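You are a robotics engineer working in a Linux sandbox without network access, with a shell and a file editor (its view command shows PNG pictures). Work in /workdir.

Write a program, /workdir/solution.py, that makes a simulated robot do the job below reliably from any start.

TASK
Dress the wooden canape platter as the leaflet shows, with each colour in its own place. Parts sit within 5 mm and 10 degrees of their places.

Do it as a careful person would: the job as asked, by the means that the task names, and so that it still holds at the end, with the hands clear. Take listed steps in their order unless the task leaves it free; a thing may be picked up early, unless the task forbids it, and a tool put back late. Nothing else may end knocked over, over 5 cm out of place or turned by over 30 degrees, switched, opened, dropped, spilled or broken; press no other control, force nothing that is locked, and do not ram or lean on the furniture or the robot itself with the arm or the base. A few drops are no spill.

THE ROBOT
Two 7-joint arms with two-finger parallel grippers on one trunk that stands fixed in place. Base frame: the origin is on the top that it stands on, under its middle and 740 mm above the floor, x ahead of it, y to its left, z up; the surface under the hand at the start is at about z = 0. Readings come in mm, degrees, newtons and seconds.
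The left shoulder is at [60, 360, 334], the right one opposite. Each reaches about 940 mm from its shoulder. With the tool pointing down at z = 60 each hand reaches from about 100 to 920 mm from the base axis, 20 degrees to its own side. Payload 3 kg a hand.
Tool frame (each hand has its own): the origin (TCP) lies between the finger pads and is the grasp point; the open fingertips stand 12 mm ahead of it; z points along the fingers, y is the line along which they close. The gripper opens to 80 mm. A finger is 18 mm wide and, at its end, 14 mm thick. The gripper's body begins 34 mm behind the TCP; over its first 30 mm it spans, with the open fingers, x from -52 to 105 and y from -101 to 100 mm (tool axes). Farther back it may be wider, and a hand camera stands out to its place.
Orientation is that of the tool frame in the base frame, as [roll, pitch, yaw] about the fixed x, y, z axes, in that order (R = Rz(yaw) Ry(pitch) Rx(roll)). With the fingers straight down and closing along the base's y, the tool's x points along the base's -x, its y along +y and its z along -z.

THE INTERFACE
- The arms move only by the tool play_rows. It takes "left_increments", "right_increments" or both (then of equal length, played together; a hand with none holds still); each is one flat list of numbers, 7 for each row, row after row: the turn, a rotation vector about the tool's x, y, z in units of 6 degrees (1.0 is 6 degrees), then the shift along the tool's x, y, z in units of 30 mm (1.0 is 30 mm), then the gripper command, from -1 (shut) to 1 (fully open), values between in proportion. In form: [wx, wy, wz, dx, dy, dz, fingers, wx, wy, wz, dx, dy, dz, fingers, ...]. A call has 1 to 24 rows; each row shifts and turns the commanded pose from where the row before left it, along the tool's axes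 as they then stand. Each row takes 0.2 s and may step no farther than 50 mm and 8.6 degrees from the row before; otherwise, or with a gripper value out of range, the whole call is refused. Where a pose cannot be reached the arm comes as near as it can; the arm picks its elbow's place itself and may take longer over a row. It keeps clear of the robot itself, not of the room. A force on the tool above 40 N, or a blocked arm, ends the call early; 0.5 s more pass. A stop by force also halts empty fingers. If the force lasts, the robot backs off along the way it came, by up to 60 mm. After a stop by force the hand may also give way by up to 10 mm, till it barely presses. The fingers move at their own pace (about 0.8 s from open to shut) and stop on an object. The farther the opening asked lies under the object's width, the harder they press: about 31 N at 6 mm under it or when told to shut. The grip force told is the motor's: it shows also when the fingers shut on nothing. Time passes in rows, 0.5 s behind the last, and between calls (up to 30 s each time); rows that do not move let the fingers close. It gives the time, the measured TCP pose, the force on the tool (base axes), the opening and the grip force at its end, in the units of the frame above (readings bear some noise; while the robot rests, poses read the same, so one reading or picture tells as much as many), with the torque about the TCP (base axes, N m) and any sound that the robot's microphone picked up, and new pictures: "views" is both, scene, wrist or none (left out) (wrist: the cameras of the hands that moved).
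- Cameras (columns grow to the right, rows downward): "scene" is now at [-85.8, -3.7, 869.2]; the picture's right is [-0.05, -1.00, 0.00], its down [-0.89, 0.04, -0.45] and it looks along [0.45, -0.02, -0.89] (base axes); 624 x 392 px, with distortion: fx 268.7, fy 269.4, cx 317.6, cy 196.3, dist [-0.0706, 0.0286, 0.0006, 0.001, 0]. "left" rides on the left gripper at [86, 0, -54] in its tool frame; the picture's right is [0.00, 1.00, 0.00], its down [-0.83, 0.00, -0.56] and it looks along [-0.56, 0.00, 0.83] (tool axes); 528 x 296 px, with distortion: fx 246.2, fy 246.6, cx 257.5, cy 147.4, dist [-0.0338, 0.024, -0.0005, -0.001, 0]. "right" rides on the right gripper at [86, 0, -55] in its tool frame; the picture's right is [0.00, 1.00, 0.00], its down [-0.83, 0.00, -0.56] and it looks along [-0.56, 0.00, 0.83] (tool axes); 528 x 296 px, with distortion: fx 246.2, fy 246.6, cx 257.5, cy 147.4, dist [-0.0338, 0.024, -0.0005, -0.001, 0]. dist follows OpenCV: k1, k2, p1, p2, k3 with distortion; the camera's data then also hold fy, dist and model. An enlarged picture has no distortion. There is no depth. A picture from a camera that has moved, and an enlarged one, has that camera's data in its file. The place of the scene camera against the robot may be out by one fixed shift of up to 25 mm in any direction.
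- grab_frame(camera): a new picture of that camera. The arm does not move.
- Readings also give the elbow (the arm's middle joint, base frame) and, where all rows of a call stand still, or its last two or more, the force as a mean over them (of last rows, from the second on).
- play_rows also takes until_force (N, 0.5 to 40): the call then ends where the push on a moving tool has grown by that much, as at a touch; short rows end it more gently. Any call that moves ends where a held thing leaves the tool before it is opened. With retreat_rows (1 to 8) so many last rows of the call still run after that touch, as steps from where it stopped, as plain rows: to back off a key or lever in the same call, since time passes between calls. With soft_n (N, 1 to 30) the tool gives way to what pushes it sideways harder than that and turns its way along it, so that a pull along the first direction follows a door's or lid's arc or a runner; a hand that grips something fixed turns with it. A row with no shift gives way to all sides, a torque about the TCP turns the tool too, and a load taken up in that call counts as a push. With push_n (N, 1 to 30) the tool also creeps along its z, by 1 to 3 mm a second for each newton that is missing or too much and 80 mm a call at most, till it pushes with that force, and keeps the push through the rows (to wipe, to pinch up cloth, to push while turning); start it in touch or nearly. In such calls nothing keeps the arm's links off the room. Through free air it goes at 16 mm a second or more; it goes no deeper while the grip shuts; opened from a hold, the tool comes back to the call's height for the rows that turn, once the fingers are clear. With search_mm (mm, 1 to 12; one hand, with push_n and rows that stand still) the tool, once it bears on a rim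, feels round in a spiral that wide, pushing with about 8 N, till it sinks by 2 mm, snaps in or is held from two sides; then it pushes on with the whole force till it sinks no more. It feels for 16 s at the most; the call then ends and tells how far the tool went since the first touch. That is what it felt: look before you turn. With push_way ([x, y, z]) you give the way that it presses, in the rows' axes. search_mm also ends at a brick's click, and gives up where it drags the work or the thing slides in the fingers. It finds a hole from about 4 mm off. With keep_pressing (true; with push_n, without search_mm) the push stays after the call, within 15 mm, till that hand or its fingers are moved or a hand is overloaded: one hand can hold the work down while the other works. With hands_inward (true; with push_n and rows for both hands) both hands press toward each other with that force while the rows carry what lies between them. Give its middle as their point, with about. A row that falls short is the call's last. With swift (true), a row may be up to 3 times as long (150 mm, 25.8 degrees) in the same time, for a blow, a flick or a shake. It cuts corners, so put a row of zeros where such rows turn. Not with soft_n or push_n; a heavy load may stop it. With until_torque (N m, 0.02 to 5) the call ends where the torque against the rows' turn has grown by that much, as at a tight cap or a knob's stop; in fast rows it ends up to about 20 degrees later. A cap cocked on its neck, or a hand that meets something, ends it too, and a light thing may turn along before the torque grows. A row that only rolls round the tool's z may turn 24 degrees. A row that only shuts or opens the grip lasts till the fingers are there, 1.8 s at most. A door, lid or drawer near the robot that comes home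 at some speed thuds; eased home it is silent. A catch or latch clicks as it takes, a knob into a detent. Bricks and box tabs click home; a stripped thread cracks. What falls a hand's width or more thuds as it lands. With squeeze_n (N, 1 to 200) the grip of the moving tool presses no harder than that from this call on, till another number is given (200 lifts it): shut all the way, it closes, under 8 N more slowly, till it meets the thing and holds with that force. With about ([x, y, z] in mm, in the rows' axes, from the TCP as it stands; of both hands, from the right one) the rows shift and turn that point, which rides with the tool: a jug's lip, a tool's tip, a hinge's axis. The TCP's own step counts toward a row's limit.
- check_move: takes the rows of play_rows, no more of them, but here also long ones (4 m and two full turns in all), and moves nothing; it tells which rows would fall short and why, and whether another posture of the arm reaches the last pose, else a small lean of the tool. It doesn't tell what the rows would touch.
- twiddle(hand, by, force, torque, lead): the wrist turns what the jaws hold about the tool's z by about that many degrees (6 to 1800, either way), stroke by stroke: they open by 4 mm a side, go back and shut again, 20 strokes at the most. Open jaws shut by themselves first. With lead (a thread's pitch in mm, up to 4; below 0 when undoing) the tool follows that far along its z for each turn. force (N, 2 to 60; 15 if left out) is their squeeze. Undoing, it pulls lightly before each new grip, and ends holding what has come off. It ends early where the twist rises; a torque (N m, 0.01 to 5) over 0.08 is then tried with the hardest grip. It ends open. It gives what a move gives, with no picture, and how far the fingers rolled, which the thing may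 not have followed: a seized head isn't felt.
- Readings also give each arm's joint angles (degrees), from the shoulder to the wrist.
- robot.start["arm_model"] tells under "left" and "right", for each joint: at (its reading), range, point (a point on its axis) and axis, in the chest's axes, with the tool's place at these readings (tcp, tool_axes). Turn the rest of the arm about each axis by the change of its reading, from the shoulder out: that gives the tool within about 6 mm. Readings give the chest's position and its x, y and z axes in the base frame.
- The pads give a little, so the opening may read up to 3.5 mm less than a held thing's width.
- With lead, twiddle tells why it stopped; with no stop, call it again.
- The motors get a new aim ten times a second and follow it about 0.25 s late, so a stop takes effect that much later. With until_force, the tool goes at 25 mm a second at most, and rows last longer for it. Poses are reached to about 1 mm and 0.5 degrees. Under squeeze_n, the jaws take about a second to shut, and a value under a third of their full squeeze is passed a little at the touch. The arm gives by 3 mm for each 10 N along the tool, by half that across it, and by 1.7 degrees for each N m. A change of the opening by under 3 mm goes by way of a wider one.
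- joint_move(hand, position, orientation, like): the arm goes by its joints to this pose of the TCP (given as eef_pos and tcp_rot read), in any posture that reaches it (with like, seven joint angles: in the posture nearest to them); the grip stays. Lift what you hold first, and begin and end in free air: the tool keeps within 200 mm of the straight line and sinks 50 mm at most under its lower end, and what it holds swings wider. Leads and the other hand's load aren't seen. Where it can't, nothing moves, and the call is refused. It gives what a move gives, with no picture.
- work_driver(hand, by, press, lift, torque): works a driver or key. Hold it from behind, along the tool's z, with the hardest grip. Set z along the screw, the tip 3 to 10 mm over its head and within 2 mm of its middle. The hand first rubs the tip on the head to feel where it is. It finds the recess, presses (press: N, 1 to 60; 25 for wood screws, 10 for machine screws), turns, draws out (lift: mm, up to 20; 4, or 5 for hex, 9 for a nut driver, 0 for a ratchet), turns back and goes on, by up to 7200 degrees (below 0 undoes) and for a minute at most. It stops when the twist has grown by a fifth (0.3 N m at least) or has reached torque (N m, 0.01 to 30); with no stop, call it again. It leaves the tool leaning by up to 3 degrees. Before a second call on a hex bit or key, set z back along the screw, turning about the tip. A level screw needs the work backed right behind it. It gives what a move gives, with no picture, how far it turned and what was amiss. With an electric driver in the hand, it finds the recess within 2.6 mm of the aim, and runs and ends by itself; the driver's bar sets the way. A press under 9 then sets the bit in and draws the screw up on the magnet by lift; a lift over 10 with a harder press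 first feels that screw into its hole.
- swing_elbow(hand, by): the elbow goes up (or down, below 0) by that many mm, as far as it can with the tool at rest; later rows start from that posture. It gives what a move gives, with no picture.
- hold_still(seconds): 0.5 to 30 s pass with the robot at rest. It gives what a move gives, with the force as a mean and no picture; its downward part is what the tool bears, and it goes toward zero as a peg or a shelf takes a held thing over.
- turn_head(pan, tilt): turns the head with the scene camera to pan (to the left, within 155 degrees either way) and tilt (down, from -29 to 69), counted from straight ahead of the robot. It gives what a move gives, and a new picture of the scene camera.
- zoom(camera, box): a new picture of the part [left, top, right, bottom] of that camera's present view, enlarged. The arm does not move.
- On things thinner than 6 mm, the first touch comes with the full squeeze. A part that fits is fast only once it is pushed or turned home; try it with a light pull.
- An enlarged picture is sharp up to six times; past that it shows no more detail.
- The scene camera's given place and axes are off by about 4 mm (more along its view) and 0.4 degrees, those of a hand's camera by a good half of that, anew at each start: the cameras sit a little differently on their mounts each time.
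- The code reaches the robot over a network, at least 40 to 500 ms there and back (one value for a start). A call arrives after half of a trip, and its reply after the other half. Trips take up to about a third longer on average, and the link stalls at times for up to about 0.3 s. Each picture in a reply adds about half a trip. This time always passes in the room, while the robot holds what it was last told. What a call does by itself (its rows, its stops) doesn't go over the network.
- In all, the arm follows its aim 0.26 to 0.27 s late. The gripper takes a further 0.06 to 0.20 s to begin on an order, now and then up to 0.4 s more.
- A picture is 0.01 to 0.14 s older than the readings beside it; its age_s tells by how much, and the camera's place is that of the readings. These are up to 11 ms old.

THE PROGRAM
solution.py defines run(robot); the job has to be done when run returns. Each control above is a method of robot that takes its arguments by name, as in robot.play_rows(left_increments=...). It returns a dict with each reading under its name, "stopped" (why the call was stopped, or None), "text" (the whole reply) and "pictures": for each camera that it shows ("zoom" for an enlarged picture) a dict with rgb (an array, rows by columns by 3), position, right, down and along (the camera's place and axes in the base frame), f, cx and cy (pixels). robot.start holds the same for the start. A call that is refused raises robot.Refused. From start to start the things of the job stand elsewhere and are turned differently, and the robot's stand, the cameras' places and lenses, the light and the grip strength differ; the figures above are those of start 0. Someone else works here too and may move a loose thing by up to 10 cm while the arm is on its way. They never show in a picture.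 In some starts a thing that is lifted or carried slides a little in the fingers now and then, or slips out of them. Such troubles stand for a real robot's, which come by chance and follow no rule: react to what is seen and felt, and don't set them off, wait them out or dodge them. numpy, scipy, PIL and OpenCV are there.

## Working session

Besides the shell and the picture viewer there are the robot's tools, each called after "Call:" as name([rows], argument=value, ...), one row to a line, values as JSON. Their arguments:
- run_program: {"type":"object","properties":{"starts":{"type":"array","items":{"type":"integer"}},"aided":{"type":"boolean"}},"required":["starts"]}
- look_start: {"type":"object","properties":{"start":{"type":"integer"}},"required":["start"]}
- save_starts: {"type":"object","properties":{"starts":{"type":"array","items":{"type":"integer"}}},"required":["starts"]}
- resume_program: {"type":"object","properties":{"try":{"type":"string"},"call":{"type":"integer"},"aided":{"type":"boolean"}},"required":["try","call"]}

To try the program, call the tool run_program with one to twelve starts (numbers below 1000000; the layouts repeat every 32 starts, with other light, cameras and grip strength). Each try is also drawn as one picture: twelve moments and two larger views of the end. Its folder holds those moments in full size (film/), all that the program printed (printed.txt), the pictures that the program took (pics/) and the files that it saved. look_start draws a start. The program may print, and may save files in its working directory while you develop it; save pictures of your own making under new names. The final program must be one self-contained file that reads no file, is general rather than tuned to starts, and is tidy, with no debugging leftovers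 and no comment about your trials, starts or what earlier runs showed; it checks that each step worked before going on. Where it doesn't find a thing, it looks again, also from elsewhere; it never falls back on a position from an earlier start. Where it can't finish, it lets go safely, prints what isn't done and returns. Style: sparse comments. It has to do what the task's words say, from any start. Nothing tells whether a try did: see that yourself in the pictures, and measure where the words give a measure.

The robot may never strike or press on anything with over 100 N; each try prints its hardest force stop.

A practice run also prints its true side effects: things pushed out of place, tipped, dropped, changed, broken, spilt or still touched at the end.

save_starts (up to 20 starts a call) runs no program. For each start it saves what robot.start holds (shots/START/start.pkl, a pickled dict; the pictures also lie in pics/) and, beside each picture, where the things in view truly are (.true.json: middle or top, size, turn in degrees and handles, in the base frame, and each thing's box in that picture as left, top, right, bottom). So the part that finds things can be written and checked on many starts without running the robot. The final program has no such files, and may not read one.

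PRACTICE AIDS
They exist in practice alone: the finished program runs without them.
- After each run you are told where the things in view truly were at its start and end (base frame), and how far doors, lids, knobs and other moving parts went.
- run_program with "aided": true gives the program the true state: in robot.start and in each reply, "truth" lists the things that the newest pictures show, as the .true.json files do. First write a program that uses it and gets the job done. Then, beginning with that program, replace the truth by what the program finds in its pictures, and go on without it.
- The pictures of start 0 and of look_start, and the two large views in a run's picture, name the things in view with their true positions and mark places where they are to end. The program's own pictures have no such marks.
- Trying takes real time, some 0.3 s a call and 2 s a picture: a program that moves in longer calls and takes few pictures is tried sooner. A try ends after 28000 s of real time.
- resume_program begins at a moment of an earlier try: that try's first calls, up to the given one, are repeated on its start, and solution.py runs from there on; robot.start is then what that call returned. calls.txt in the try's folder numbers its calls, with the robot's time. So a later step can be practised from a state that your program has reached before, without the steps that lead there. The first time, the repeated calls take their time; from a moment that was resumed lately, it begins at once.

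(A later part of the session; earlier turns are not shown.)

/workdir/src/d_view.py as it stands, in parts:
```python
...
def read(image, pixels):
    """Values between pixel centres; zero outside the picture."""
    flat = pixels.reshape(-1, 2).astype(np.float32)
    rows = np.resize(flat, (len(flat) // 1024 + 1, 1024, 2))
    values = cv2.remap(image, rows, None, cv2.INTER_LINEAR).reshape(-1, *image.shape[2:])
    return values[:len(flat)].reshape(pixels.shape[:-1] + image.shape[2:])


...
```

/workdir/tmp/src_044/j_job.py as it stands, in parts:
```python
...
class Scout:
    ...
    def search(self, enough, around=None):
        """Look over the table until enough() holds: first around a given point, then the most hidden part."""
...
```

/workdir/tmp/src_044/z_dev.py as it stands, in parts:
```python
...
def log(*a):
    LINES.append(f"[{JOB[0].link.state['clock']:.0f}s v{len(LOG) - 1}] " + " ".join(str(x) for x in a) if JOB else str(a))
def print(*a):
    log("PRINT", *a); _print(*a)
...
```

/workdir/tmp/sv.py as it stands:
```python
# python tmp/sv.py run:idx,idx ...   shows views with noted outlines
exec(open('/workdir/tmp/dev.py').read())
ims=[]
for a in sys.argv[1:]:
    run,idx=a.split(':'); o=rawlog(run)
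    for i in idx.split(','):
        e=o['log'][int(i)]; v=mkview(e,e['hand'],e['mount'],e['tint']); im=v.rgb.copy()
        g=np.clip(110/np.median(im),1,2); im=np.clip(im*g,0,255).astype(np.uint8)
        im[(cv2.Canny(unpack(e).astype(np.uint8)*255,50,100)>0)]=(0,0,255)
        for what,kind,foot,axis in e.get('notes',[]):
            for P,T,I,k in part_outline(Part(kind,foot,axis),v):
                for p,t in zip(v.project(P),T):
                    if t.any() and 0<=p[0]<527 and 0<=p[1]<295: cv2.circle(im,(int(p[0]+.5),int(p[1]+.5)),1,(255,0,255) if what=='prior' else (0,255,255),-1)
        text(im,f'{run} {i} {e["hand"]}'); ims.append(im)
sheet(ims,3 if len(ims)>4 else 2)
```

```bash
cd /workdir; cat src/h_q_grasp.py src/h_plan.py
```

```text
# ---------------------------------------------------------------- planning a pick and a set-down

HOVER = 65
PAD = 3  # the middle of the pads lies this far ahead of the TCP
TURNS = turn("z", np.arange(0, 360, 10)[:, None])
DETOUR = 14  # the cost of putting a part aside and taking it up anew
FUTILE = 40  # the cost of a pose like one that has failed
STROKE = 33  # a fingertip goes this far to roll a part half as far


@dataclass(order=True)
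class Hold:
    """How the fingers take a part: the tool's tilt from its axis, and where the middle of the pads lies."""
    cost: float
    tilt: float
    height: float
    shift: float = 0
    skew: float = 0
    lift: float = 0

    def width(self, part):
        """How wide the part is where the pads meet it."""
        if part.shape == "cone" and self.height < 56:
            return 2 * np.interp(self.height + 9, *part.profile.T)
        return part.width


@dataclass
class Stop:
    """A pose down among the things, and the posture that hovers over it."""
    cost: float
    p: np.ndarray
    R: np.ndarray
    hover: np.ndarray
    opening: float = 0
    width: float = 0
    span: float = 0
    direct: bool = True
    stroke: np.ndarray = None


def standing_hold(part, tilt, shift, lift=0):
    """A hold on a tart, cup or ball with the pads no lower than its place on the platter lets them be."""
    cosine, sine, _ = heading(tilt)
    under = min((9 - shift * sine) / cosine, (9 + shift * cosine * np.sign(sine)) / max(abs(sine), 0.1))
    lowest = {"tart": 7, "cup": 14, "ball": 6.5}[part.shape]
    return Hold((tilt / 22) ** 2 + 0.6 * abs(shift) + lift, tilt, lowest + under, shift, lift=lift)


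def cone_hold(tilt, height, skew):
    """A hold on a lying cone; at a tilt of 80 the tool is upright."""
    return Hold(abs(abs(tilt) - 55) / 30 + (tilt > 0) + abs(height - 56) / 7 + abs(skew) / 4,
                tilt, height, 3 * np.sign(tilt) * (abs(tilt) > 70), skew)


def steady_holds(part):
    """The holds from which a part can go straight into its place, best first."""
    if part.shape == "cone" and part.lying:
        return sorted(cone_hold(*way) for way in lattice([-50, -35, 35, 50, 65, 80, 95, -80], [56, 48, 62], [0, 9, -9]))
    if part.shape == "cone":
        return [Hold(abs(tilt) / 20, tilt, 64) for tilt in (0, 15, -15, -30, 35, -45, 50)]
    ways = lattice([0, 14, -14, -26, 28, 42, -31, 53], [0, 4, -4, 7, -7])
    return sorted(standing_hold(part, tilt, shift) for tilt, shift in ways
                  if not part.lying and not (part.shape == "tart" and (shift or tilt > 45)))


def makeshift_holds(part):
    """The holds that get a part out of a tight place, or onto its foot, so that it can be taken up anew."""
    if part.shape == "cone" and part.lying:
        ways = lattice([-35, -50, -65, -80, -95, -108, 35, 50, 65, 80, 95, 110], [14, 25, 38, 56, 68], [0, 22, -22, 42, -42])
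        return [Hold(abs(abs(tilt) - 75) / 15 + abs(height - 50) / 20 + abs(skew) / 8, tilt, height, 0, skew)
                for tilt, height, skew in ways if abs(tilt) < 90 + 0.55 * (height - 14) and (height > 14 or not skew)]
    if part.shape == "cone":
        return steady_holds(part)
    if part.lying:  # the tool leans so that it can right the part by leaning the other way
        fallen = angle(part.axis, UP)
        return [Hold(cost + lift, lean - np.sign(lean) * fallen, part.profile[-1, 0] / 2, lift=lift)
                for cost, lean in ((0, 48), (1, 40), (1, -28), (3, 28), (4, -18), (6, 14), (9, -1), (9, 1))
                for lift in (0, 7, 12) if lift < 10 or fallen > 135]
    ways = lattice([0, 14, -14, -26, 28, 42, -31, 50, 53, 56], [0, 2, 4, -4, 7, -7], [0, 3, 6])
    return [standing_hold(part, tilt, shift, lift) for tilt, shift, lift in ways
            if not lift or (tilt > 45 and part.shape == "ball" and lift + shift < 9)]


def grips(part, hold):
    """The tool's poses for one hold, from every side that lets it point down."""
    frames = swing(UP, part.axis) @ TURNS
    R = frames @ turn("yx", [hold.tilt, hold.skew]) @ DOWN
    p = part.foot + hold.height * part.axis + hold.shift * frames[:, :, 0] + hold.lift * UP - PAD * R[:, :, 2]
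    steep = (R[:, 2, 2] < -0.55) & (np.abs(R[:, 2, 1]) < 0.36)
    p, R = p[steep], R[steep]
    tips = carried(lattice([-9, 9], np.array([-1, 1]) * (hold.width(part) / 2 + 12), [12]), p, R)
    return p + np.maximum(max(part.bottom, 0) + 2.5 - tips[..., 2].min(1), 0)[:, None] * UP, R


def in_tool(part, p, R):
    return part.moved(R.T, -R.T @ p)


class Handler(Planner):
    def cramp(self, p, R, opening):
        """The cost of the straight way down to each pose; infinite where the hand would touch something."""
        cost = np.zeros(len(p))
        for was, axes in self.world.blocked:
            alike = (length(p - was) < 20) & (np.abs(R[:, :, 1] @ axes[:, 1]) > 0.96) & (R[:, :, 2] @ axes[:, 2] > 0.98)
            cost += FUTILE * alike
        corner = p + R @ [-52, 0, -34]  # the robot keeps this corner of the gripper well away from the arms' feet
        tight = np.where(np.hypot(corner[:, 0] - 60, np.abs(corner[:, 1]) - 360) > 102, 0, np.inf)
        for lift in (0, 7, 20, 35, 50):
            free = np.isfinite(tight)
            room = self.hand_room(p[free] + lift * UP, R[free], opening, among=True)
            tight[free] = np.maximum(tight[free], np.where(room > 0.5, 5 * np.exp(-room / 4) * (lift > 0), np.inf))
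        local = fingers(opening)
        room = (self.world.from_low(carried(local[:, :3], p, R), self.world.from_clutter, CLUTTER) - local[:, 3]).min(1)
        return cost + tight + 3 * ramp(room, 8, 2) + 5 * np.maximum(1 - room, 0)

    def best_stop(self, p, R, costs, near, limit=np.inf, **details):
        """The cheapest of these poses that the arm can take, if it costs less than limit; details has a row for each pose."""
        best, order = None, np.argsort(costs)
        for some in np.split(order, range(36, len(order), 36)):
            some = some[costs[some] + 1 < limit]
            if not len(some):
                break
            q, cost = self.postures(p[some], R[some], near, tries=max(3, 24 // len(some)), rise=HOVER)
            cost += costs[some]
            k, j = cost.argmin(), some[cost.argmin()]
            if cost[k] < limit:
                hover = self.arm.solve(p[j:j + 1] + HOVER * UP, R[j:j + 1], q[k:k + 1], 8)[0][0]
                best, limit = Stop(cost[k], p[j], R[j], hover, **{name: rows[j] for name, rows in details.items()}), cost[k]
        return best

    def pick_up(self, part, holds, near, rough=None, limit=np.inf):
        """The best stop for any of these holds; rough tells how uneven the ground looks at given points."""
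        poses = [grips(part, hold) for hold in holds]
        p, R = (np.concatenate(column) for column in zip(*poses))
        prices, widths, skews = np.repeat([(hold.cost, hold.width(part), np.radians(abs(hold.skew))) for hold in holds],
                                          [len(pose[0]) for pose in poses], 0).T
        spans = (widths + 18 * np.sin(skews)) / np.cos(skews)
        costs, openings = np.full(len(p), np.inf), np.zeros(len(p))
        for span in np.unique(spans):
            some, usable = np.flatnonzero(spans == span), np.minimum(span + np.array([8, 15, 24]), 80)
            tight = np.array([self.cramp(p[some], R[some], opening) for opening in usable])
            tight[1:, np.isinf(tight[0])] = np.inf
            for cost, opening in zip(tight, usable if rough else ()):
                across = opening / 2 + np.array([0, 5, 10, 15])
                tips = carried(lattice([-9, -3, 3, 9], np.r_[across, -across], [12]), p[some], R[some])
                from_rim, low = self.world.from_rim(tips), tips[..., 2] < TRAY + 1
                beyond_rim = from_rim * self.world.from_rim(part.middle) < 0
                cost += (rough(tips) * (1 + 5 * low * ramp(np.abs(from_rim), 14, 9))).mean(1) + 5 * (low & beyond_rim).any(1)
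            costs[some], openings[some] = tight.min(0), usable[tight.argmin(0)]
        return self.best_stop(p, R, costs + prices + 10 * R[:, 2, 1] ** 2, near, limit, opening=openings, width=widths, span=spans)

    def set_down(self, held, R, middle, rim, near):
        """The best pose, turned from R in plan, that puts the held part's middle there or as little above as can be.

        The fingertips stay above the height rim, so that they drag nothing along as they open.
        """
        R, opening = TURNS @ R, held.width + 11
        p, costs = middle - R @ held.middle, np.full(len(R), np.inf)
        tips = carried(lattice([-9, 9], [-opening / 2 - 14, opening / 2 + 14], [12]), p, R)
        least = max(rim + 2.5 - tips[..., 2].min(), 0)
        for drop in least + np.array([0, 1, 2, 3.5]):
            left = np.isinf(costs)
            p[left, 2] = (middle - R[left] @ held.middle)[:, 2] + drop
            costs[left] = self.cramp(p[left], R[left], opening) + (drop / 2) ** 2
        return self.best_stop(p, R, costs, near, opening=np.full(len(R), opening))

    def deliver(self, held, target, near):
        return self.set_down(held, swing(held.axis, UP), target.middle, target.hidden_under, near)

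    def transfer(self, part, target, near, rough=None):
        """The best stop for picking up a part that is meant for target, with the cost of the whole way; or None."""
        best, limit = None, 2 * DETOUR
        for hold in steady_holds(part):
            first = hold.cost + 2.5 < limit and self.pick_up(part, [hold], near, rough, limit - 1)
            if first:
                second = self.deliver(in_tool(part, first.p, first.R), target, first.hover)
                if second and first.cost + second.cost < limit:
                    limit = first.cost + second.cost
                    best = replace(first, cost=limit)
        if limit > DETOUR + 2:
            first = self.pick_up(part, makeshift_holds(part), near, rough, limit - DETOUR if best else np.inf)
            if first:
                return replace(first, cost=first.cost + DETOUR, direct=False)
        return best

    def amid(self, loose):
        """This planner in a world with other loose parts."""
        twin = copy(self)
        twin.world = copy(self.world)
        twin.world.loose = loose
        return twin

    def roll(self, part, near):
        """The best stop, in the middle of a fingertip's stroke, for rolling or dragging a part toward open ground; or None."""
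        height = 62 if part.shape == "cone" else part.profile[-1, 0] / 2
        radius = np.interp(height, *part.profile.T)
        top = part.foot + height * part.axis + (radius if part.rolls else height) * UP
        reaches = {"tart": [0, -10, -16, -19], "cup": [12, 4, -3], "ball": [9, 4], "cone": [12.5]}[part.shape]  # past its middle
        sides = np.array([-97, 97] if part.shape == "cone" else [-90, 90]) + np.degrees(np.arctan2(part.axis[1], part.axis[0]))
        rest, options = self.amid([other for other in self.world.loose if other is not part]), []
        for bearing in sides if part.lying else np.arange(0, 360, 15):
            way = heading(bearing)
            gain = np.diff(rest.world.openness(np.array([top, top + way * STROKE / 2]))[1])[0]
            for quarter, tilt, reach in lattice([0, 90, 180, 270], np.linspace(-29, 58, 13), reaches) if gain > 2 else ():
                R = turn("yz", [tilt, bearing + quarter]) @ DOWN
                tip = lattice([-9, 9], [-14, 14], [12]) @ R.T
                lowest = tip[tip[:, 2] < tip[:, 2].min() + 1]
                behind = ((lowest.mean(0) - lowest) @ way).max()
                cost = (tilt / 30) ** 2 + (reaches[0] - reach - gain) / 4
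                options.append((top + (behind - reach) * way - lowest.mean(0), R, STROKE * way, cost))
        if not options:
            return None
        p, R, strokes, costs = map(np.array, zip(*options))
        costs += rest.cramp(p - 2 * UP, R, 0) / 2 + rest.cramp(p + strokes - 2 * UP, R, 0) / 4
        return self.best_stop(p + strokes / 2, R, costs, near, stroke=strokes)

    def aside(self, held, R, near):
        """A stop that puts the held part on bare table, well clear of everything and not far from the platter.

        The tool leans as in R, or as nearly so as the table lets it.
        """
        world, spots, hand = self.world, self.world.grid.points[::3, ::3].reshape(-1, 3), np.vstack([PALM, fingers(60)])
        ease = Rotation.from_rotvec(3 * unit(np.cross(R[:, 2], -UP)), degrees=True).as_matrix()
        while R[2, 2] > -0.9 and (hand[:, :3] @ R[2] - hand[:, 3]).min() < held.moved(R, np.zeros(3)).bottom + 1:
            R = ease @ R
        part = held.moved(R, np.zeros(3))
        clear, worth = world.openness(spots)
        worth -= 0.12 * length(spots - [*world.platter[:2], 0]) + 0.2 * np.maximum(240 - spots[:, 0], 0)
        worth[clear < length(part.middle - part.foot) + 22] = -FAR
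        for _ in range(8):
            k = worth.argmax()
            stop = worth[k] > -FAR and self.set_down(held, R, spots[k] + (part.middle[2] - part.bottom) * UP, 0, near)
            if stop:
                return stop
            worth[length(spots - spots[k]) < 70] = -FAR
        raise Trouble("there is no free spot on the table")


# ---------------------------------------------------------------- planning one arm's moves

class Planner:
    """Postures and ways for one arm, while the other stands still in the posture idle."""

    def __init__(self, world, arm, other, idle):
        self.world, self.arm, self.random = world, arm, np.random.default_rng()
        (p,), (R,) = other.pose(idle)
        self.idle = np.r_[other.body(idle)[0], [p + R @ [20, 0, -70]]], np.r_[other.radii, 130]

    def hand_room(self, p, R, opening, held=None, among=False):
        """The hand's least clearance at each pose; among lets the fingers down into trays and clutter."""
        local = np.vstack([PALM + [0, 0, 0, 1.5], fingers(opening)] + ([held.balls()] if held else []))
        among = (np.arange(len(local)) >= len(PALM)) & among
        return self.world.room(carried(local[:, :3], p, R), local[:, 3], among).min(1)

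    def arm_room(self, q):
        """The links' least clearance, and the hand's from the robot, less a margin."""
        body, (p, R) = self.arm.body(q), self.arm.pose(q)
        coarse = np.vstack([PALM[26:], balls([0], [-45, 45], [-8], 22)])
        hand = carried(coarse[:, :3], p, R)
        centres, radii = np.concatenate([body, hand], 1), np.r_[self.arm.radii, coarse[:, 3]]
        apart = length(centres[:, :, None] - self.idle[0]) - radii[:, None] - self.idle[1]
        rooms = [self.world.room(body[:, 4:], self.arm.radii[4:]).min(1), apart.min((1, 2)) - 20,
                 self.arm.own_room(body, hand, coarse[:, 3])]
        return np.min(rooms, 0) - 10

    def strain(self, q):
        """How awkward each posture is; infinite at a joint's limit."""
        spare = np.minimum(q - self.arm.low - [35, 45, 20, 12, 0, 25, 0], self.arm.high - [35, 0, 20, 0, 0, 0, 0] - q)
        twist = ((q[:, [0, 2, 4]] / [130, 100, 100]) ** 2).sum(1)
        return np.where(spare.min(1) > 4, 2 * np.exp(-spare / 10).sum(1) + twist, np.inf)

    def postures(self, p, R, near, tries=3, rise=0):
        """The best posture for each tool pose and its cost; it must be able to rise from there."""
        count, arm = len(p), self.arm
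        seeds = self.random.normal([0, 15, 0, 120, 0, 55, 0], [50, 35, 60, 15, 60, 25, 0], (tries, count, 7))
        seeds[0] = [0, 15, 0, 120, 0, 55, 0]
        bearing = np.degrees(np.arctan2(p[:, 1] - arm.points[0, 1], p[:, 0] - arm.points[0, 0]))
        seeds[..., 0] += np.sign(arm.axes[0, 2]) * bearing - seeds[..., 2] * 0.6
        seeds, p, R = seeds.reshape(-1, 7), np.tile(p, (tries, 1)), np.tile(R, (tries, 1, 1))
        left = arm.pose(seeds)[1].transpose(0, 2, 1) @ R
        roll = np.degrees(np.arctan2(left[:, 1, 0] - left[:, 0, 1], left[:, 0, 0] + left[:, 1, 1]))
        middle = (arm.low[6] + arm.high[6]) / 2
        seeds[:, 6] = (np.sign(arm.axes[6] @ arm.tool[:, 2]) * roll - middle + 180) % 360 - 180 + middle
        q, reached = arm.solve(p, R, np.clip(seeds, arm.low + 5, arm.high - 5), rounds=22, ease=0.25)
        cost = np.where(reached, self.strain(q) + length(q - near) / 150, np.inf)
        for lift in {0, rise}:
            good = np.isfinite(cost)
            if good.any():
                there, reached = arm.solve(p[good] + lift * UP, R[good], q[good], rounds=4)
                room = self.arm_room(there)
                usable = reached & (room > 0) & np.isfinite(self.strain(there)) & (np.abs(there - q[good]).max(1) < 30)
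                cost[good] += np.where(usable, np.exp(-room / 15), np.inf)
        best = cost.reshape(tries, count).argmin(0) * count + np.arange(count)
        return q[best], cost[best]

    def way(self, start, goal, opening, held):
        """Postures that lead from start to goal in straight joint moves, or None."""
        def room(q):
            return np.minimum(self.arm_room(q) + 8, self.hand_room(*self.arm.pose(q), opening, held))

        def free(q):
            needed = np.minimum(at_ends[0] - 2 + length(q - start) / 3, at_ends[1] - 2 + length(q - goal) / 3)
            return room(q) >= np.minimum(needed, 25)

        def passable(a, b):
            return free(np.linspace(a, b, int(length(b - a) / 2.5) + 2)).all()

        ends = np.array([start, goal])
        at_ends = room(ends)
        if passable(start, goal):
            return [goal]
        both = np.vstack([ends, ends, ends, ends, ends.mean(0), ends.mean(0)])
        p, R = self.arm.pose(both)
        raised = self.arm.solve(p + np.array([40, 40, 100, 100, 200, 200, 350, 350, 80, 200])[:, None] * UP, R, both, 10)[0]
        for spread in (15, 35, 60):
            blend = self.random.random((80, 1))
            extra = raised[2] * blend + raised[3] * (1 - blend) + self.random.normal(0, spread, (80, 7))
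            nodes = np.clip(np.vstack([raised, PARKED, extra]), self.arm.low + 4, self.arm.high - 4)
            nodes = np.vstack([ends, nodes[free(nodes) & np.isfinite(self.strain(nodes))]])
            spans, known = length(nodes[:, None] - nodes) + 20, set()
            for _ in range(120):
                total, before = dijkstra(spans, indices=0, return_predecessors=True)
                if np.isinf(total[1]):
                    break
                chain = [1]
                while chain[-1]:
                    chain.append(before[chain[-1]])
                for a, b in zip(chain, chain[1:]):
                    if (a, b) not in known and not passable(nodes[a], nodes[b]):
                        spans[a, b] = spans[b, a] = 0
                        break
                    known.add((a, b))
                else:
                    return list(nodes[chain[-2::-1]])
        return None

    def looks(self, target, distance, mount, near, tries, wanted=None, right=np.zeros(3)):
        """Postures, best first, in which the camera has the target in sight.

        It is better to have more of wanted in view, and the picture's right side toward right.
        """
        frames, costs = [], []
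        for lean in (0, 15, 30, 45):
            for bearing in self.random.uniform(0, 60) + np.arange(0, 360, 60 if lean else 360):
                for roll in range(0, 360, 30):
                    frames.append(Rotation.from_rotvec(heading(bearing) * lean, degrees=True).as_matrix() @ turn("z", roll) @ DOWN)
                    costs.append((lean / 22) ** 2)
        frames = np.array(frames)
        costs = costs - 15 * frames[:, :, 0] @ right
        eyes = target - frames @ unit(np.array([0, -0.12, 1])) * distance
        R = frames @ mount[1].T
        p = eyes - R @ mount[0]
        rays = target + (eyes - target)[:, None] * np.linspace(0.04, 0.9, 20)[:, None]
        hidden = np.any([screen.distance(rays).min(1) < min(screen.distance(target), 5) for screen in self.world.screens()], 0)
        keep = np.flatnonzero(~hidden & (self.hand_room(p, R, 80) > 20))
        if not len(keep):
            return []
        q, cost = self.postures(p[keep], R[keep], near, tries)
        shade = length(rays[keep, :, None] - self.arm.body(q)[:, None]) - self.arm.radii
        idle = length(rays[keep, :, None] - self.idle[0]) - self.idle[1]
        cost += costs[keep] + np.where(np.minimum(shade.min((1, 2)), idle.min((1, 2))) > 10, 0, np.inf)
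        if wanted is not None:
            x, y, z = np.einsum("nki,nij->jnk", wanted - eyes[keep, None], frames[keep])
            covered = ((np.abs(x) < z) & (y > -0.57 * z) & (y < 0.3 * z) & (x * x + y * y + z * z < SHARP ** 2)).sum(1)
            cost -= 8 * covered / max(covered.max(), 1)
        return [(cost[k], q[k]) for k in np.argsort(cost)[:4] if np.isfinite(cost[k])]
```

```bash
cd /workdir; python tmp/sv.py 046_start672:58,59,60,63,67,95 2>&1 | tail -3
```

```text
(no output)
```

View /workdir/tmp/g.png

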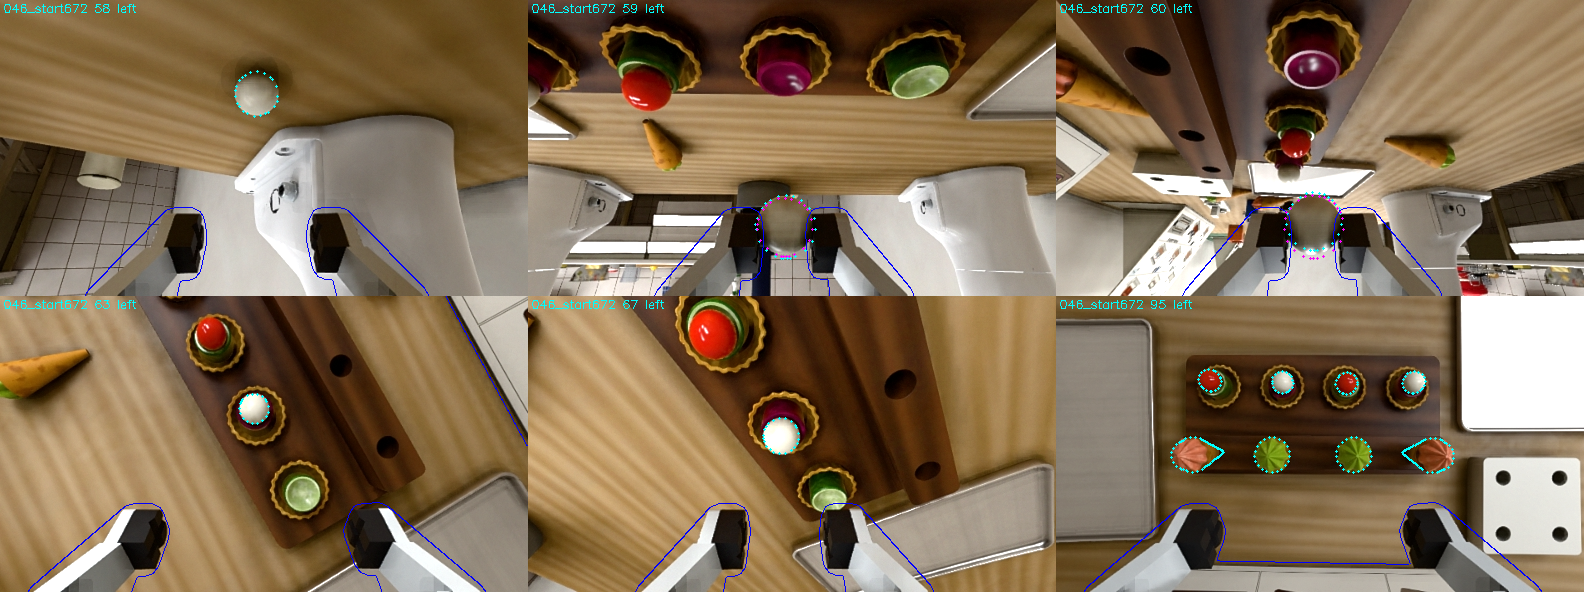

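```bash
cd /workdir; cat > tmp/t60.py <<'E'
import re,glob,sys,numpy as np
for f in sorted(glob.glob('runs/0[2-9][0-9]_*/log.txt')):
    if int(f.split('/')[1][:3])<int(sys.argv[1]): continue
    L=open(f).read().split('\n')
    for i,l in enumerate(L):
        m=re.search(r'v(\d+)\] held (\w+) (\w+) .*?tilt ([\d.]+) .*score ([\d.]+).*shift\(tool\) \[(.*?)\].*s0 ([\d.]+)',l)
        if not m: continue
        sh=np.array(m[6].split(),float)
        if np.linalg.norm(sh)>1.8:
            nxt=next((k for k in L[i+1:i+9] if 'placed' in k or 'PRINT' in k),'')
            o=re.search(r'off \[(.*?)\]',nxt)
            print(f.split('/')[1],m[1],m[2][:5],'tilt',m[4],'sc',m[5],'s0',m[7],sh, 'again' if 'held' in L[i+1] else '', '->', o[1] if o else nxt[-40:])
E
python tmp/t60.py 25
```

```text
028_start128 55 mozza tilt 0.2 sc 0.27 s0 0.27 [-0.6 -0.2  1.7]  -> -0.3 -1.3  0. 
028_start132 12 tart tilt 0.8 sc 0.96 s0 0.96 [ 1.4  0.1 -1.2] again -> 0. 1. 0.
028_start132 55 tomat tilt 12.5 sc 0.67 s0 0.27 [-1.5 -0.1  1.8] again -> -1.8 -1.3 -0. 
028_start150 53 mozza tilt 11.3 sc 0.61 s0 0.38 [ 2.   0.  -0.9]  -> 0.3 1.  0. 
028_start152 53 tomat tilt 0.2 sc 0.63 s0 0.49 [-1.8 -0.   1.5]  -> -0.2 -0.7  0. 
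028_start153 14 tart tilt 0.4 sc 0.79 s0 0.79 [ 2.   0.1 -0.6] again -> -0.1 -0.  -0. 
028_start154 9 tart tilt 0.7 sc 1.00 s0 1.00 [ 1.4 -0.  -2. ] again -> -0.1 -0.8 -0. 
028_start154 21 tart tilt 0.6 sc 0.84 s0 0.84 [ 0.9 -0.1 -1.6] again -> -0.2 -0.5 -0. 
028_start156 45 mozza tilt 24.5 sc 0.69 s0 0.30 [2.4 0.1 0.1] again ->  1.7 -1.4  0. 
028_start157 14 tart tilt 0.6 sc 0.80 s0 0.80 [ 1.1 -0.1 -1.6] again -> -0.8 -0.1  0. 
028_start159 59 mozza tilt 24.6 sc 0.79 s0 0.46 [ 1.8 -0.1 -1. ] again -> -0.9  0.3  0. 
033_start327 14 tart tilt 0.8 sc 1.00 s0 1.00 [ 1.7 -0.1 -1.5] again -> 0.4 0.3 0. 
033_start327 45 mozza tilt 0.4 sc 0.35 s0 0.23 [-4.1  0.1  4.8]  ->  0.4 -0.1  0. 
033_start329 13 tart tilt 0.8 sc 0.73 s0 0.73 [ 0.8 -0.2 -1.6] again -> -0.3 -0.7  0. 
033_start330 49 mozza tilt 11.8 sc 0.58 s0 0.36 [ 2.1  0.  -0.6]  -> -1.2 -0.4  0. 
033_start334 46 mozza tilt 11.8 sc 0.33 s0 0.24 [ 1.5 -0.  -1. ]  ->  0.2 -0.5  0. 
033_start335 58 tomat tilt 11.3 sc 0.67 s0 0.24 [-2.8  0.   2.4] again ->  0.5 -0.2  0. 
033_start344 17 tart tilt 0.8 sc 1.00 s0 1.00 [ 0.8 -0.1 -1.7] again -> 1.  0.3 0. 
044_start642 16 tart tilt 0.7 sc 0.92 s0 0.92 [ 0.9 -0.1 -1.6] again -> -0.1 -0.1  0. 
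044_start643 22 tart tilt 0.7 sc 0.80 s0 0.80 [ 0.9 -0.2 -2.2] again ->  0.4 -0.3  0. 
044_start643 25 tart tilt 0.2 sc 1.00 s0 1.00 [-5.3  0.1 -1.3] again ->  0.4 -0.3  0. 
044_start643 58 tomat tilt 12.3 sc 0.67 s0 0.46 [ 1.5 -0.  -1.3]  -> 0.1 0.5 0. 
044_start643 70 tomat tilt 0.5 sc 0.15 s0 0.12 [-1.  -0.1  1.8]  ->  1.4 -2.7 -0. 
044_start644 27 tart tilt 1.3 sc 1.00 s0 1.00 [ 1.2 -0.1 -1.5] again -> -0.8  1.6  0. 
044_start646 21 tart tilt 0.5 sc 1.00 s0 1.00 [ 1.2  0.1 -1.5] again -> -0.8 -0.6  0. 
044_start646 63 mozza tilt 12.2 sc 0.79 s0 0.46 [ 1.9  0.  -1.2] again -> he mozzarella does not go into its place
044_start651 18 tart tilt 0.6 sc 1.00 s0 1.00 [ 1.5 -0.  -1.1] again ->  0.3 -1.2  0. 
044_start651 23 tart tilt 0.9 sc 0.87 s0 0.87 [ 3.2 -0.1 -0.7] again -> -0.2  1.6  0. 
044_start651 56 mozza tilt 11.7 sc 0.81 s0 0.42 [ 2.6  0.1 -1.3] again -> 0.4 1.2 0. 
044_start652 15 tart tilt 0.6 sc 1.00 s0 1.00 [ 1.5 -0.  -1.4] again -> 0.  0.2 0. 
044_start652 28 tart tilt 0.5 sc 0.96 s0 0.96 [ 1.6 -0.1 -0.9] again -> -0.2  0.1 -0. 
044_start652 67 mozza tilt 11.5 sc 0.65 s0 0.46 [ 1.7 -0.1 -1.3]  ->  0.8 -0.4  0. 
044_start657 56 tomat tilt 1.4 sc 0.69 s0 0.19 [-6.3  0.2  6.4] again -> -1.3 -0.1 -0. 
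046_start660 27 tart tilt 0.5 sc 1.00 s0 1.00 [ 1.2 -0.  -1.4] again -> -0.1 -1.7  0. 
046_start661 16 tart tilt 0.9 sc 1.00 s0 1.00 [ 1.4 -0.  -1.3] again ->  0.5 -0.5 -0. 
046_start661 62 tomat tilt 0.3 sc 0.42 s0 0.24 [-4.4  0.1  3.6]  ->  0.7 -0.2 -0. 
046_start662 49 mozza tilt 0.3 sc 0.34 s0 0.26 [ 2.3  0.  -0.2]  -> -1.  -0.5  0. 
046_start662 57 mozza tilt 0.1 sc 0.15 s0 0.08 [-2.9  0.2  4.4]  -> -0.4  0.8  0. 
046_start663 27 tart tilt 1.4 sc 1.00 s0 1.00 [ 1.  -0.  -1.5] again -> -0.7 -0.4 -0. 
046_start666 18 tart tilt 0.9 sc 1.00 s0 1.00 [ 1.4 -0.1 -1.7] again -> 0.1 0.4 0. 
046_start666 34 tart tilt 0.6 sc 0.92 s0 0.92 [ 1.5 -0.2 -1.4] again -> -0.   0.9  0. 
046_start666 63 tomat tilt 0.0 sc 0.20 s0 0.12 [-2.4 -0.2  2.9]  -> -1.3 -0.7  0. 
046_start668 27 tart tilt 0.5 sc 0.93 s0 0.93 [1.8 0.  0.6] again -> -0.8 -0.2  0. 
046_start672 59 mozza tilt 0.1 sc 0.67 s0 0.12 [ 6.5  0.2 -5. ] again -> -0.4  5.6  0.1
046_start672 60 mozza tilt 0.1 sc 0.47 s0 0.20 [-4.5  0.1  6.2]  -> -0.4  5.6  0.1
046_start678 21 tart tilt 0.6 sc 1.00 s0 1.00 [ 1.5 -0.  -1.4] again -> -0.9  0.2  0. 
046_start678 52 mozza tilt 0.1 sc 0.17 s0 0.12 [-4.7 -0.2  6. ]  ->  0.4 -0.3  0. 
```

```bash
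cd /workdir; cat src/f_parts.py; grep -n "def fit_outline" -A62 src/d_view.py src/e_find.py | cut -d- -f3- | head -90
```

```text
# ---------------------------------------------------------------- finding the parts

SHARP = 620  # parts are told apart up to this far from a camera


def part_outline(part, view):
    heights, radii = part.profile.T
    frame = swing(UP, part.axis)
    eye = (view.position - part.foot) @ frame
    slopes = np.diff(radii) / np.diff(heights)
    # A face shows where the cosine of its bearing from the eye exceeds its limit; first and last are the ends.
    limits = np.r_[FAR * np.sign(eye[2] - heights[0]),
                   (radii[:-1] + slopes * (eye[2] - heights[:-1])) / max(length(eye[:2]), 1e-3),
                   FAR * np.sign(heights[-1] - eye[2])]
    toward, points, tangents = unit(eye * [1, 1, 0]), [], []
    for j, (height, radius) in enumerate(part.profile):
        out = ring(int(6 + radius))
        points.append(out * radius + height * UP)
        tangents.append(np.cross(UP, out) * ((out @ toward > limits[j]) != (out @ toward > limits[j + 1]))[:, None])
    for j, (slope, limit) in enumerate(zip(slopes, limits[1:])):
        count = int(1 + (heights[j + 1] - heights[j]) / 5)
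        rise = (heights[j + 1] - heights[j]) * (np.arange(count)[:, None] + 0.5) / count
        cosine = np.clip(limit, -1, 1)
        for side in (-1, 1):
            out = toward * cosine + side * np.sqrt(1 - cosine ** 2) * np.cross(UP, toward)
            points.append(out * (radii[j] + slope * rise) + (heights[j] + rise) * UP)
            tangents.append(np.tile((UP + slope * out) * (abs(limit) < 1), (count, 1)))
    points = np.vstack(points) @ frame.T + part.foot
    return [(points, np.vstack(tangents) @ frame.T * (points[:, 2:] > part.hidden_under), part.middle, part.kind)]


def fit_part(views, guess, slack, spans, axes=None):
    """The part's place from its outline; slack is for shifts along the axes and swings about their y and across it."""
    if axes is None:
        axes = turn("z", np.degrees(np.arctan2(guess.axis[1], guess.axis[0])))
    side = unit(axes[:, 1] - (axes[:, 1] @ guess.axis) * guess.axis)
    swings = np.stack([np.cross(guess.axis, side), side])

    def part(x):
        axis = unit(guess.axis + np.radians(x[3:]) @ swings)
        return replace(guess, foot=guess.middle + axes @ x[:3] - axis * guess.profile[-1, 0] / 2, axis=axis)

    x, shares = fit_outline(views, lambda x, view: part_outline(part(x), view), np.zeros(5), slack, spans)
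    score = shares.min() ** (3 if guess.shape == "ball" else 1)
    return replace(part(x), score=score, seen_from=length(views[-1].position - guess.middle))


def fit_resting(view, guess):
    span = max(3.0, 1500 / length(guess.middle - view.position))
    return fit_part([view], guess, [8, 8, 2] + ([4, 8] if guess.lying else [0.5, 0.5]), [span, 2, 2])


def same_part(view, old, new):
    """Whether two sightings are of one part; a cone of which only the filling shows may be fitted anywhere on that ray."""
    rays = [unit(part.foot + 80 * part.axis - view.position) for part in (old, new)]
    return new.kind == old.kind and (old.distance(new.middle) < 10 or (old.shape == "cone" and angle(*rays) < 3))


def roughness(view):
    """A function that tells, for points over the table, how much of an edge the picture has there."""
    edges = np.hypot(*np.gradient(cv2.GaussianBlur(np.log(view.raw[..., 2] + 20), (0, 0), 1)))
    rough = 6 * ramp(cv2.dilate(edges, np.ones((3, 3))), 0.02, 0.1) * view.open
    return lambda points: view.at(rough, points * [1, 1, 0] + 8 * UP)


def disc(inner, outer):
    cells = lattice(np.arange(-outer, outer + 1), np.arange(-outer, outer + 1), [0])
    return cells[(length(cells) >= inner) & (length(cells) <= outer)]


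def peaks(grid, score, least, apart):
    top = (score > least) & (score == ndimage.maximum_filter(score, int(2 * apart / grid.step) + 1))
    return grid.points[top][np.argsort(-score[top])][:6]


def cone_guesses(view, kind, filling):
    """Cones, lying or standing, that could have their filling on the ray through this point."""
    def on_ray(z):
        return filling + (view.position - filling) * (z - filling[2]) / (view.position[2] - filling[2])

    wafer, axes = view.like("tart"), np.cos(np.radians(10)) * ring(72) + np.sin(np.radians(10)) * UP
    stem = on_ray(18) - axes[:, None] * np.arange(18, 70, 4)[:, None]
    cover = view.at(cv2.blur(wafer, (3, 3)), stem).mean(1)
    best = ndimage.gaussian_filter1d(cover, 1.5, mode="wrap").argmax()
    lying = [Part(kind, on_ray(18) - 80 * axes[best], axes[best])] if cover[best] > 0.4 else []
    return lying + [Part(kind, on_ray(top - 10) - 80 * UP) for top in (94, 112)]


def lying_guesses(cup):
    """How a cup may lie on its side where it seems to stand."""
    centre = cup.foot + cup.width / 2 * UP
    return [Part(cup.kind, centre - axis * cup.profile[-1, 0] / 2, axis) for axis in ring(12)[:6]]


def open_above(view, cup):
    """Whether an enlarged picture of a standing cup shows the inner edge of its rim."""
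    top = fit_part([view], cup, [3, 3, 0.3, 0.1, 0.1], [20, 8, 5]).middle + cup.profile[-1, 0] / 2 * UP
    light = view.at(np.log(view.raw[..., 2] + 10), top + np.arange(10.5, 13.1, 0.25)[:, None, None] * ring(48))
    return np.median(np.abs(light[2:] - light[:-2]).max(0)) > 0.045


def find_parts(view, grid, floor, tumbled, kinds=SHAPE):
    """The parts that a picture shows on the grid.

    floor tells the height of what they stand on; cups of the kinds in tumbled may lie on their side.
    """
    found, pixels = [], view.project(grid.points + 14 * UP)
    unknown = 1 - read(view.open, pixels)
    for kind in kinds:
        shape = SHAPE[kind]
        radius = {"tart": 24, "cup": 14, "ball": 11, "cone": 11}[shape]
        pale, score = kind == "mozzarella", 0
        for colour in [kind] + ["mozzarella on steel", "mozzarella in shade"] * pale:
            like = read(view.like(colour) * view.open, pixels)
            around = grid.mean(like + pale * unknown, disc(radius + 5, radius + 11))
            score = np.maximum(score, grid.mean(like, disc(0, int(0.85 * radius))) - around)
        for point in peaks(grid, score, 0.55 if pale else 0.25, radius):
            point = point + 14 * UP
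            if shape == "cone":
                guesses = cone_guesses(view, kind, point)
            else:
                ground = floor(point)
                point = point + (view.position - point) * (ground - 2) / (view.position[2] - 14)
                guesses = [Part(kind, np.r_[point[:2], ground])]
            others = lying_guesses(guesses[0]) if shape == "cup" and kind in tumbled else []
            fits = [fit_resting(view, guess) for guess in guesses + others]
            found.append(max(fits, key=lambda part: part.score - 0.1 * (part.lying and shape != "cone")))
    kept = []
    for part in sorted(found, key=lambda part: -part.score):
        if part.score > 0.45 and all(other.distance(part.middle) > 5 for other in kept):
            kept.append(part)
    return kept
src/d_view.py:159:def fit_outline(views, outline, start, slack, spans):
    """Fit a model to edges. Gives its numbers and, for each view, the share of its outline that was met.

    outline(numbers, view) lists pieces (points, tangents, inward points, kind), with zero tangents
    where the outline is not to be seen. slack is how far each number is expected to stray from start;
    spans are the widths of the search, in pixels.
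    """
    start, slack = np.array(start, float), np.array(slack, float)
    x, each = np.zeros(len(start)), np.eye(len(start))

    def pieces(x):
        return [(k, *piece) for k, view in enumerate(views) for piece in outline(start + x * slack, view)]

    def misses(model):
        return ((np.concatenate([views[k].project(points) for k, points, *_ in model]) - pixels) * normals).sum(1)

    for span in spans:
        model = pieces(x)
        found = [(*find_edges(views[k], points, tangents, inward, span, kind), tangents.any(1),
                  views[k].sees(points), np.full(len(points), k)) for k, points, tangents, inward, kind in model]
        pixels, normals, strength, facing, seen, owner = (np.concatenate(column) for column in zip(*found))
        good = facing & seen & (strength > 2.5)
        miss = misses(model)
        slopes = np.stack([misses(pieces(x + 0.01 * way)) - miss for way in each], 1) / 0.01
        for soft in np.geomspace(span, 0.3 + 0.12 * span, 6):
            weighted = slopes.T * good / (1 + (miss / soft) ** 2)
            step = -np.linalg.solve(weighted @ slopes + each, weighted @ miss + x)
            x, miss = x + step, miss + slopes @ step
    met, in_sight, whole = (np.bincount(owner, mask) for mask in (good & (np.abs(miss) < 0.65 * span), facing & seen, facing))
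    return start + x * slack, met / np.maximum(in_sight, 0.3 * whole + 1)
```

```bash
cd /workdir; grep -h -B2 -A4 "\] left " runs/0[2-4]*/log.txt | grep -v stock | cut -c1-190 | head -70; grep -n -B8 -A12 "does not go" runs/046_start668/log.txt | cut -c1-200
```

```text
[643s v58] shut 21.8
[646s v58] stopped play_rows stopped in row 7 (left hand): the held thing left the tool; the commanded pose is now the measured one
[648s v58] left 0.0
[648s v58] PRINT the tomato slipped out of the fingers
[655s v59] platter [389.2  -0.6 -89.8] 0.89 0.3582426934438117
[655s v59] placed mozzarella left [358.1 107.2  46.8] tilt 0.0 yaw -138.6 score 1.00 err [-1.9  0.2 -0.2] true tilt 1 yaw 52.0 | off [-0.9 -0.4  0. ]
[655s v59] placed tomato left [358.8  34.1  46.8] tilt 0.0 yaw -141.3 score 1.00 err [-1.2 -0.9 -0.2] true tilt 0 yaw 38.0 | off [-0.3 -1.5 -0. ]
--
[2253s v110] shut 15.2
[2254s v110] stopped play_rows stopped in row 3 (right hand): the held thing left the tool; the commanded pose is now the measured one
[2256s v110] left 0.0
[2256s v110] PRINT the salmon slipped out of the fingers
[2263s v111] platter [263.   -6.8 165.6] 0.75 2.857053839518506
[2263s v111] placed mozzarella right [376.2  -5.8  46.9] tilt 0.0 yaw -92.8 score 1.00 err [ 0.2 -0.8 -0.1] true tilt 0 yaw 64.0 | off [ 1.2 -1.2  0. ]
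[2263s v111] placed tomato right [305.1  11.3  46.8] tilt 0.0 yaw 53.9 score 1.00 err [ 0.1 -0.7 -0.2] true tilt 1 yaw -106.0 | off [-0.2 -2.  -0. ]
--
[2342s v114] shut 12.9
[2343s v114] stopped play_rows stopped in row 3 (right hand): the held thing left the tool; the commanded pose is now the measured one
[2346s v114] left 0.2
[2346s v114] PRINT the salmon slipped out of the fingers
[2352s v115] platter [263.3  -6.6 165.6] 0.79 0.38851304878536785
[2352s v115] placed mozzarella right [376.5  -6.2  46.9] tilt 0.0 yaw -122.0 score 1.00 err [ 0.5 -1.2 -0.1] true tilt 0 yaw 64.0 | off [ 1.5 -1.6  0. ]
[2352s v115] placed tomato right [305.4  11.4  46.8] tilt 0.0 yaw 8.4 score 1.00 err [ 0.4 -0.6 -0.2] true tilt 1 yaw -106.0 | off [ 0.1 -1.9 -0. ]
--
[1067s v67] shut 10.4
[1068s v67] stopped play_rows stopped in row 3 (right hand): the held thing left the tool; the commanded pose is now the measured one
[1071s v67] left 0.1
[1071s v67] PRINT the avocado slipped out of the fingers
[1080s v68] platter [389.3  -0.8 -90. ] 0.77 0.7528375340019907
[1080s v68] placed mozzarella right [358.5 107.8  46.9] tilt 0.0 yaw -13.5 score 1.00 err [-1.5 -0.2 -0.1] true tilt 0 yaw -105.0 | off [-1.1 -0.1  0. ]
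[1080s v68] placed tomato right [358.3  35.3  46.8] tilt 0.0 yaw -64.9 score 1.00 err [-1.7  0.3 -0.2] true tilt 0 yaw 69.0 | off [-1.2 -0.6 -0. ]
--
[1677s v79] shut 29.5
[1679s v79] stopped play_rows stopped in row 7 (right hand): the held thing left the tool; the commanded pose is now the measured one
[1682s v79] left 0.1
[1682s v79] PRINT the avocado slipped out of the fingers
[1687s v80] platter [ 289.9 -599.4  -89.9] 0.74 0.8527627750443989
[1687s v80] placed mozzarella right [ 258.9 -491.9   46.8] tilt 0.0 yaw -72.0 score 1.00  | off [-0.4 -0.   0. ]
[1687s v80] placed tomato right [ 259.  -560.5   46.8] tilt 0.0 yaw -58.6 score 1.00  | off [-0.3  3.4  0. ]
--
[13s v2] platter [ 397.6 -100.   -87.5] 0.9 2.070749984955348
[26s v2] left hand would fall short: row 17, 18, 19, 20, 21, 22, 23, 24 (row 17: the arm would meet the robot's body; short by 3.0 mm and 0.0 degrees; no clear posture reaches the last pose 
[26s v2] limit left -60 58 0 [(20, 114, 110.0), (60, 114, 115.0), (95, 114, 115.0), (140, 114, 115.0)]
[29s v2] limit left -30 58 0 [(20, 114, 110.0), (60, 114, 115.0), (95, 114, 115.0), (140, 114, 115.0)]
[31s v2] limit left 0 58 0 [(20, 114, 105.0), (60, 114, 112.5), (95, 114, 112.5), (140, 114, 112.5)]
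[33s v2] limit left -30 40 0 [(20, 148, 141.5), (60, 141, 0.0), (95, 124, 115.0), (140, 124, 115.0)]
--
[410s v43] posture left [ 46.  34.   8. 106.  -4.  41.  49.] [ 11.  19.  -9. -32.   6.  13.   7.]
[410s v43] stopped joint_move stopped (left hand): the held thing left the tool; the commanded pose is now the measured one
[412s v43] left 0.1
[412s v43] PRINT the beetroot slipped out of the fingers
[416s v44] platter [390.1   0.2 -90.2] 0.8 0.23799402852629709
[416s v44] placed beetroot left [360.6 109.7  29.5] tilt 0.0 yaw 136.8 score 1.00  | off [0.1 1.4 0. ]
[416s v44] placed cucumber left [360.5  36.2  29.5] tilt 0.0 yaw 147.5 score 1.00  | off [ 0.2 -0.   0. ]
--
[686s v65] shut 21.9
[689s v65] stopped play_rows stopped in row 7 (left hand): the held thing left the tool; the commanded pose is now the measured one
[691s v65] left 0.2
[691s v65] PRINT the tomato slipped out of the fingers
[699s v66] platter [390.   50.4 -90. ] 0.88 0.37820174666458634
[699s v66] placed mozzarella left [360.9 158.8  46.9] tilt 0.0 yaw -167.7 score 1.00  | off [0.9 0.7 0. ]
[699s v66] placed tomato left [359.6  87.1  46.8] tilt 0.0 yaw -42.1 score 1.00  | off [-0.5  1.  -0. ]
--
[557s v64] shut 21.5
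[559s v64] stopped play_rows stopped in row 7 (left hand): the held thing left the tool; the commanded pose is now the measured one
[561s v64] left 0.0
[561s v64] PRINT the mozzarella slipped out of the fingers
[565s v65] platter [381.   10.2 -87.1] 0.81 0.6877693522978947
[565s v65] placed mozzarella left [345.6 117.5  46.9] tilt 0.0 yaw -139.9 score 1.00  | off [0.3 1.7 0. ]
[565s v65] placed tomato left [349.7  44.2  46.8] tilt 0.0 yaw -71.5 score 1.00  | off [ 0.7  0.3 -0. ]
143-[788s v77] held avocado right [ 216.1 -112.5  132.4] tilt 0.2 yaw 50.3 score 0.86  | shift(tool) [-0.5 -0.6 -0.2] prior tilt 0.2 yaw 141.5  open 29.8 s0 0.86
144-[797s v77] lowered [-0.   0.2 -0. ] False
145-[800s v78] placed avocado right [ 215.6 -109.6   66.7] tilt 0.0 yaw -23.0 score 0.68  | off [-1.1  2.6 -0.3]
146-[813s v79] leaflet 0 [ 591.  -103.7    0.1] [-0.5 -0.   0. ] 0.0
147-[813s v79] plan avocado right [604.  189.1  11.6] (np.float64(10.4), True, array([ 30., -24., -92.]), 46)
148-[829s v80] hover avocado right [604.6 189.   12.6] tilt 79.2 yaw 6.0 score 0.90  
149-[838s v80] lowered [0.2 0.3 0. ] False
150-[840s v80] shut 30.5
151:[843s v80] PRINT the avocado does not go into its place
152-[843s v80] aside [ 455.1 -186.2   25.5]
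153-[860s v80] lowered [0.5 1.  1. ] False
154-[869s v81] platter [ 273.1 -104.8   58. ] 0.66 1.2807740436774957
155-[869s v81] placed mozzarella right [ 239.3 -213.5   46.9] tilt 0.0 yaw 64.7 score 1.00  | off [-1.3 -0.9  0. ]
156-[869s v81] placed tomato right [ 279.5 -151.7   46.8] tilt 0.0 yaw 86.9 score 1.00  | off [ 0.3  0.2 -0. ]
157-[869s v81] placed mozzarella right [318.4 -89.4  46.9] tilt 0.0 yaw 29.4 score 1.00  | off [0.6 1.7 0. ]
158-[869s v81] placed tomato right [356.6 -29.6  46.8] tilt 0.0 yaw -65.2 score 1.00  | off [ 0.2  0.7 -0. ]
159-[869s v81] placed salmon right [ 179.2 -172.8   67. ] tilt 0.0 yaw 105.3 score 0.82  | off [ 1.1  0.2 -0. ]
160-[869s v81] placed avocado right [ 215.8 -111.9   67. ] tilt 0.0 yaw 169.7 score 0.58  | off [-1.   0.3 -0. ]
161-[876s v82] leaflet 0 [ 591.  -103.7    0.1] [ 0.4  0.  -0. ] 1.0
162-[876s v82] plan avocado right [ 450.6 -169.6   11.7] (np.float64(4.0), True, array([-14.,  48., -86.]), 55)
163-[882s v83] hover avocado right [ 451.  -168.1   11.9] tilt 79.8 yaw -83.7 score 0.98  
```

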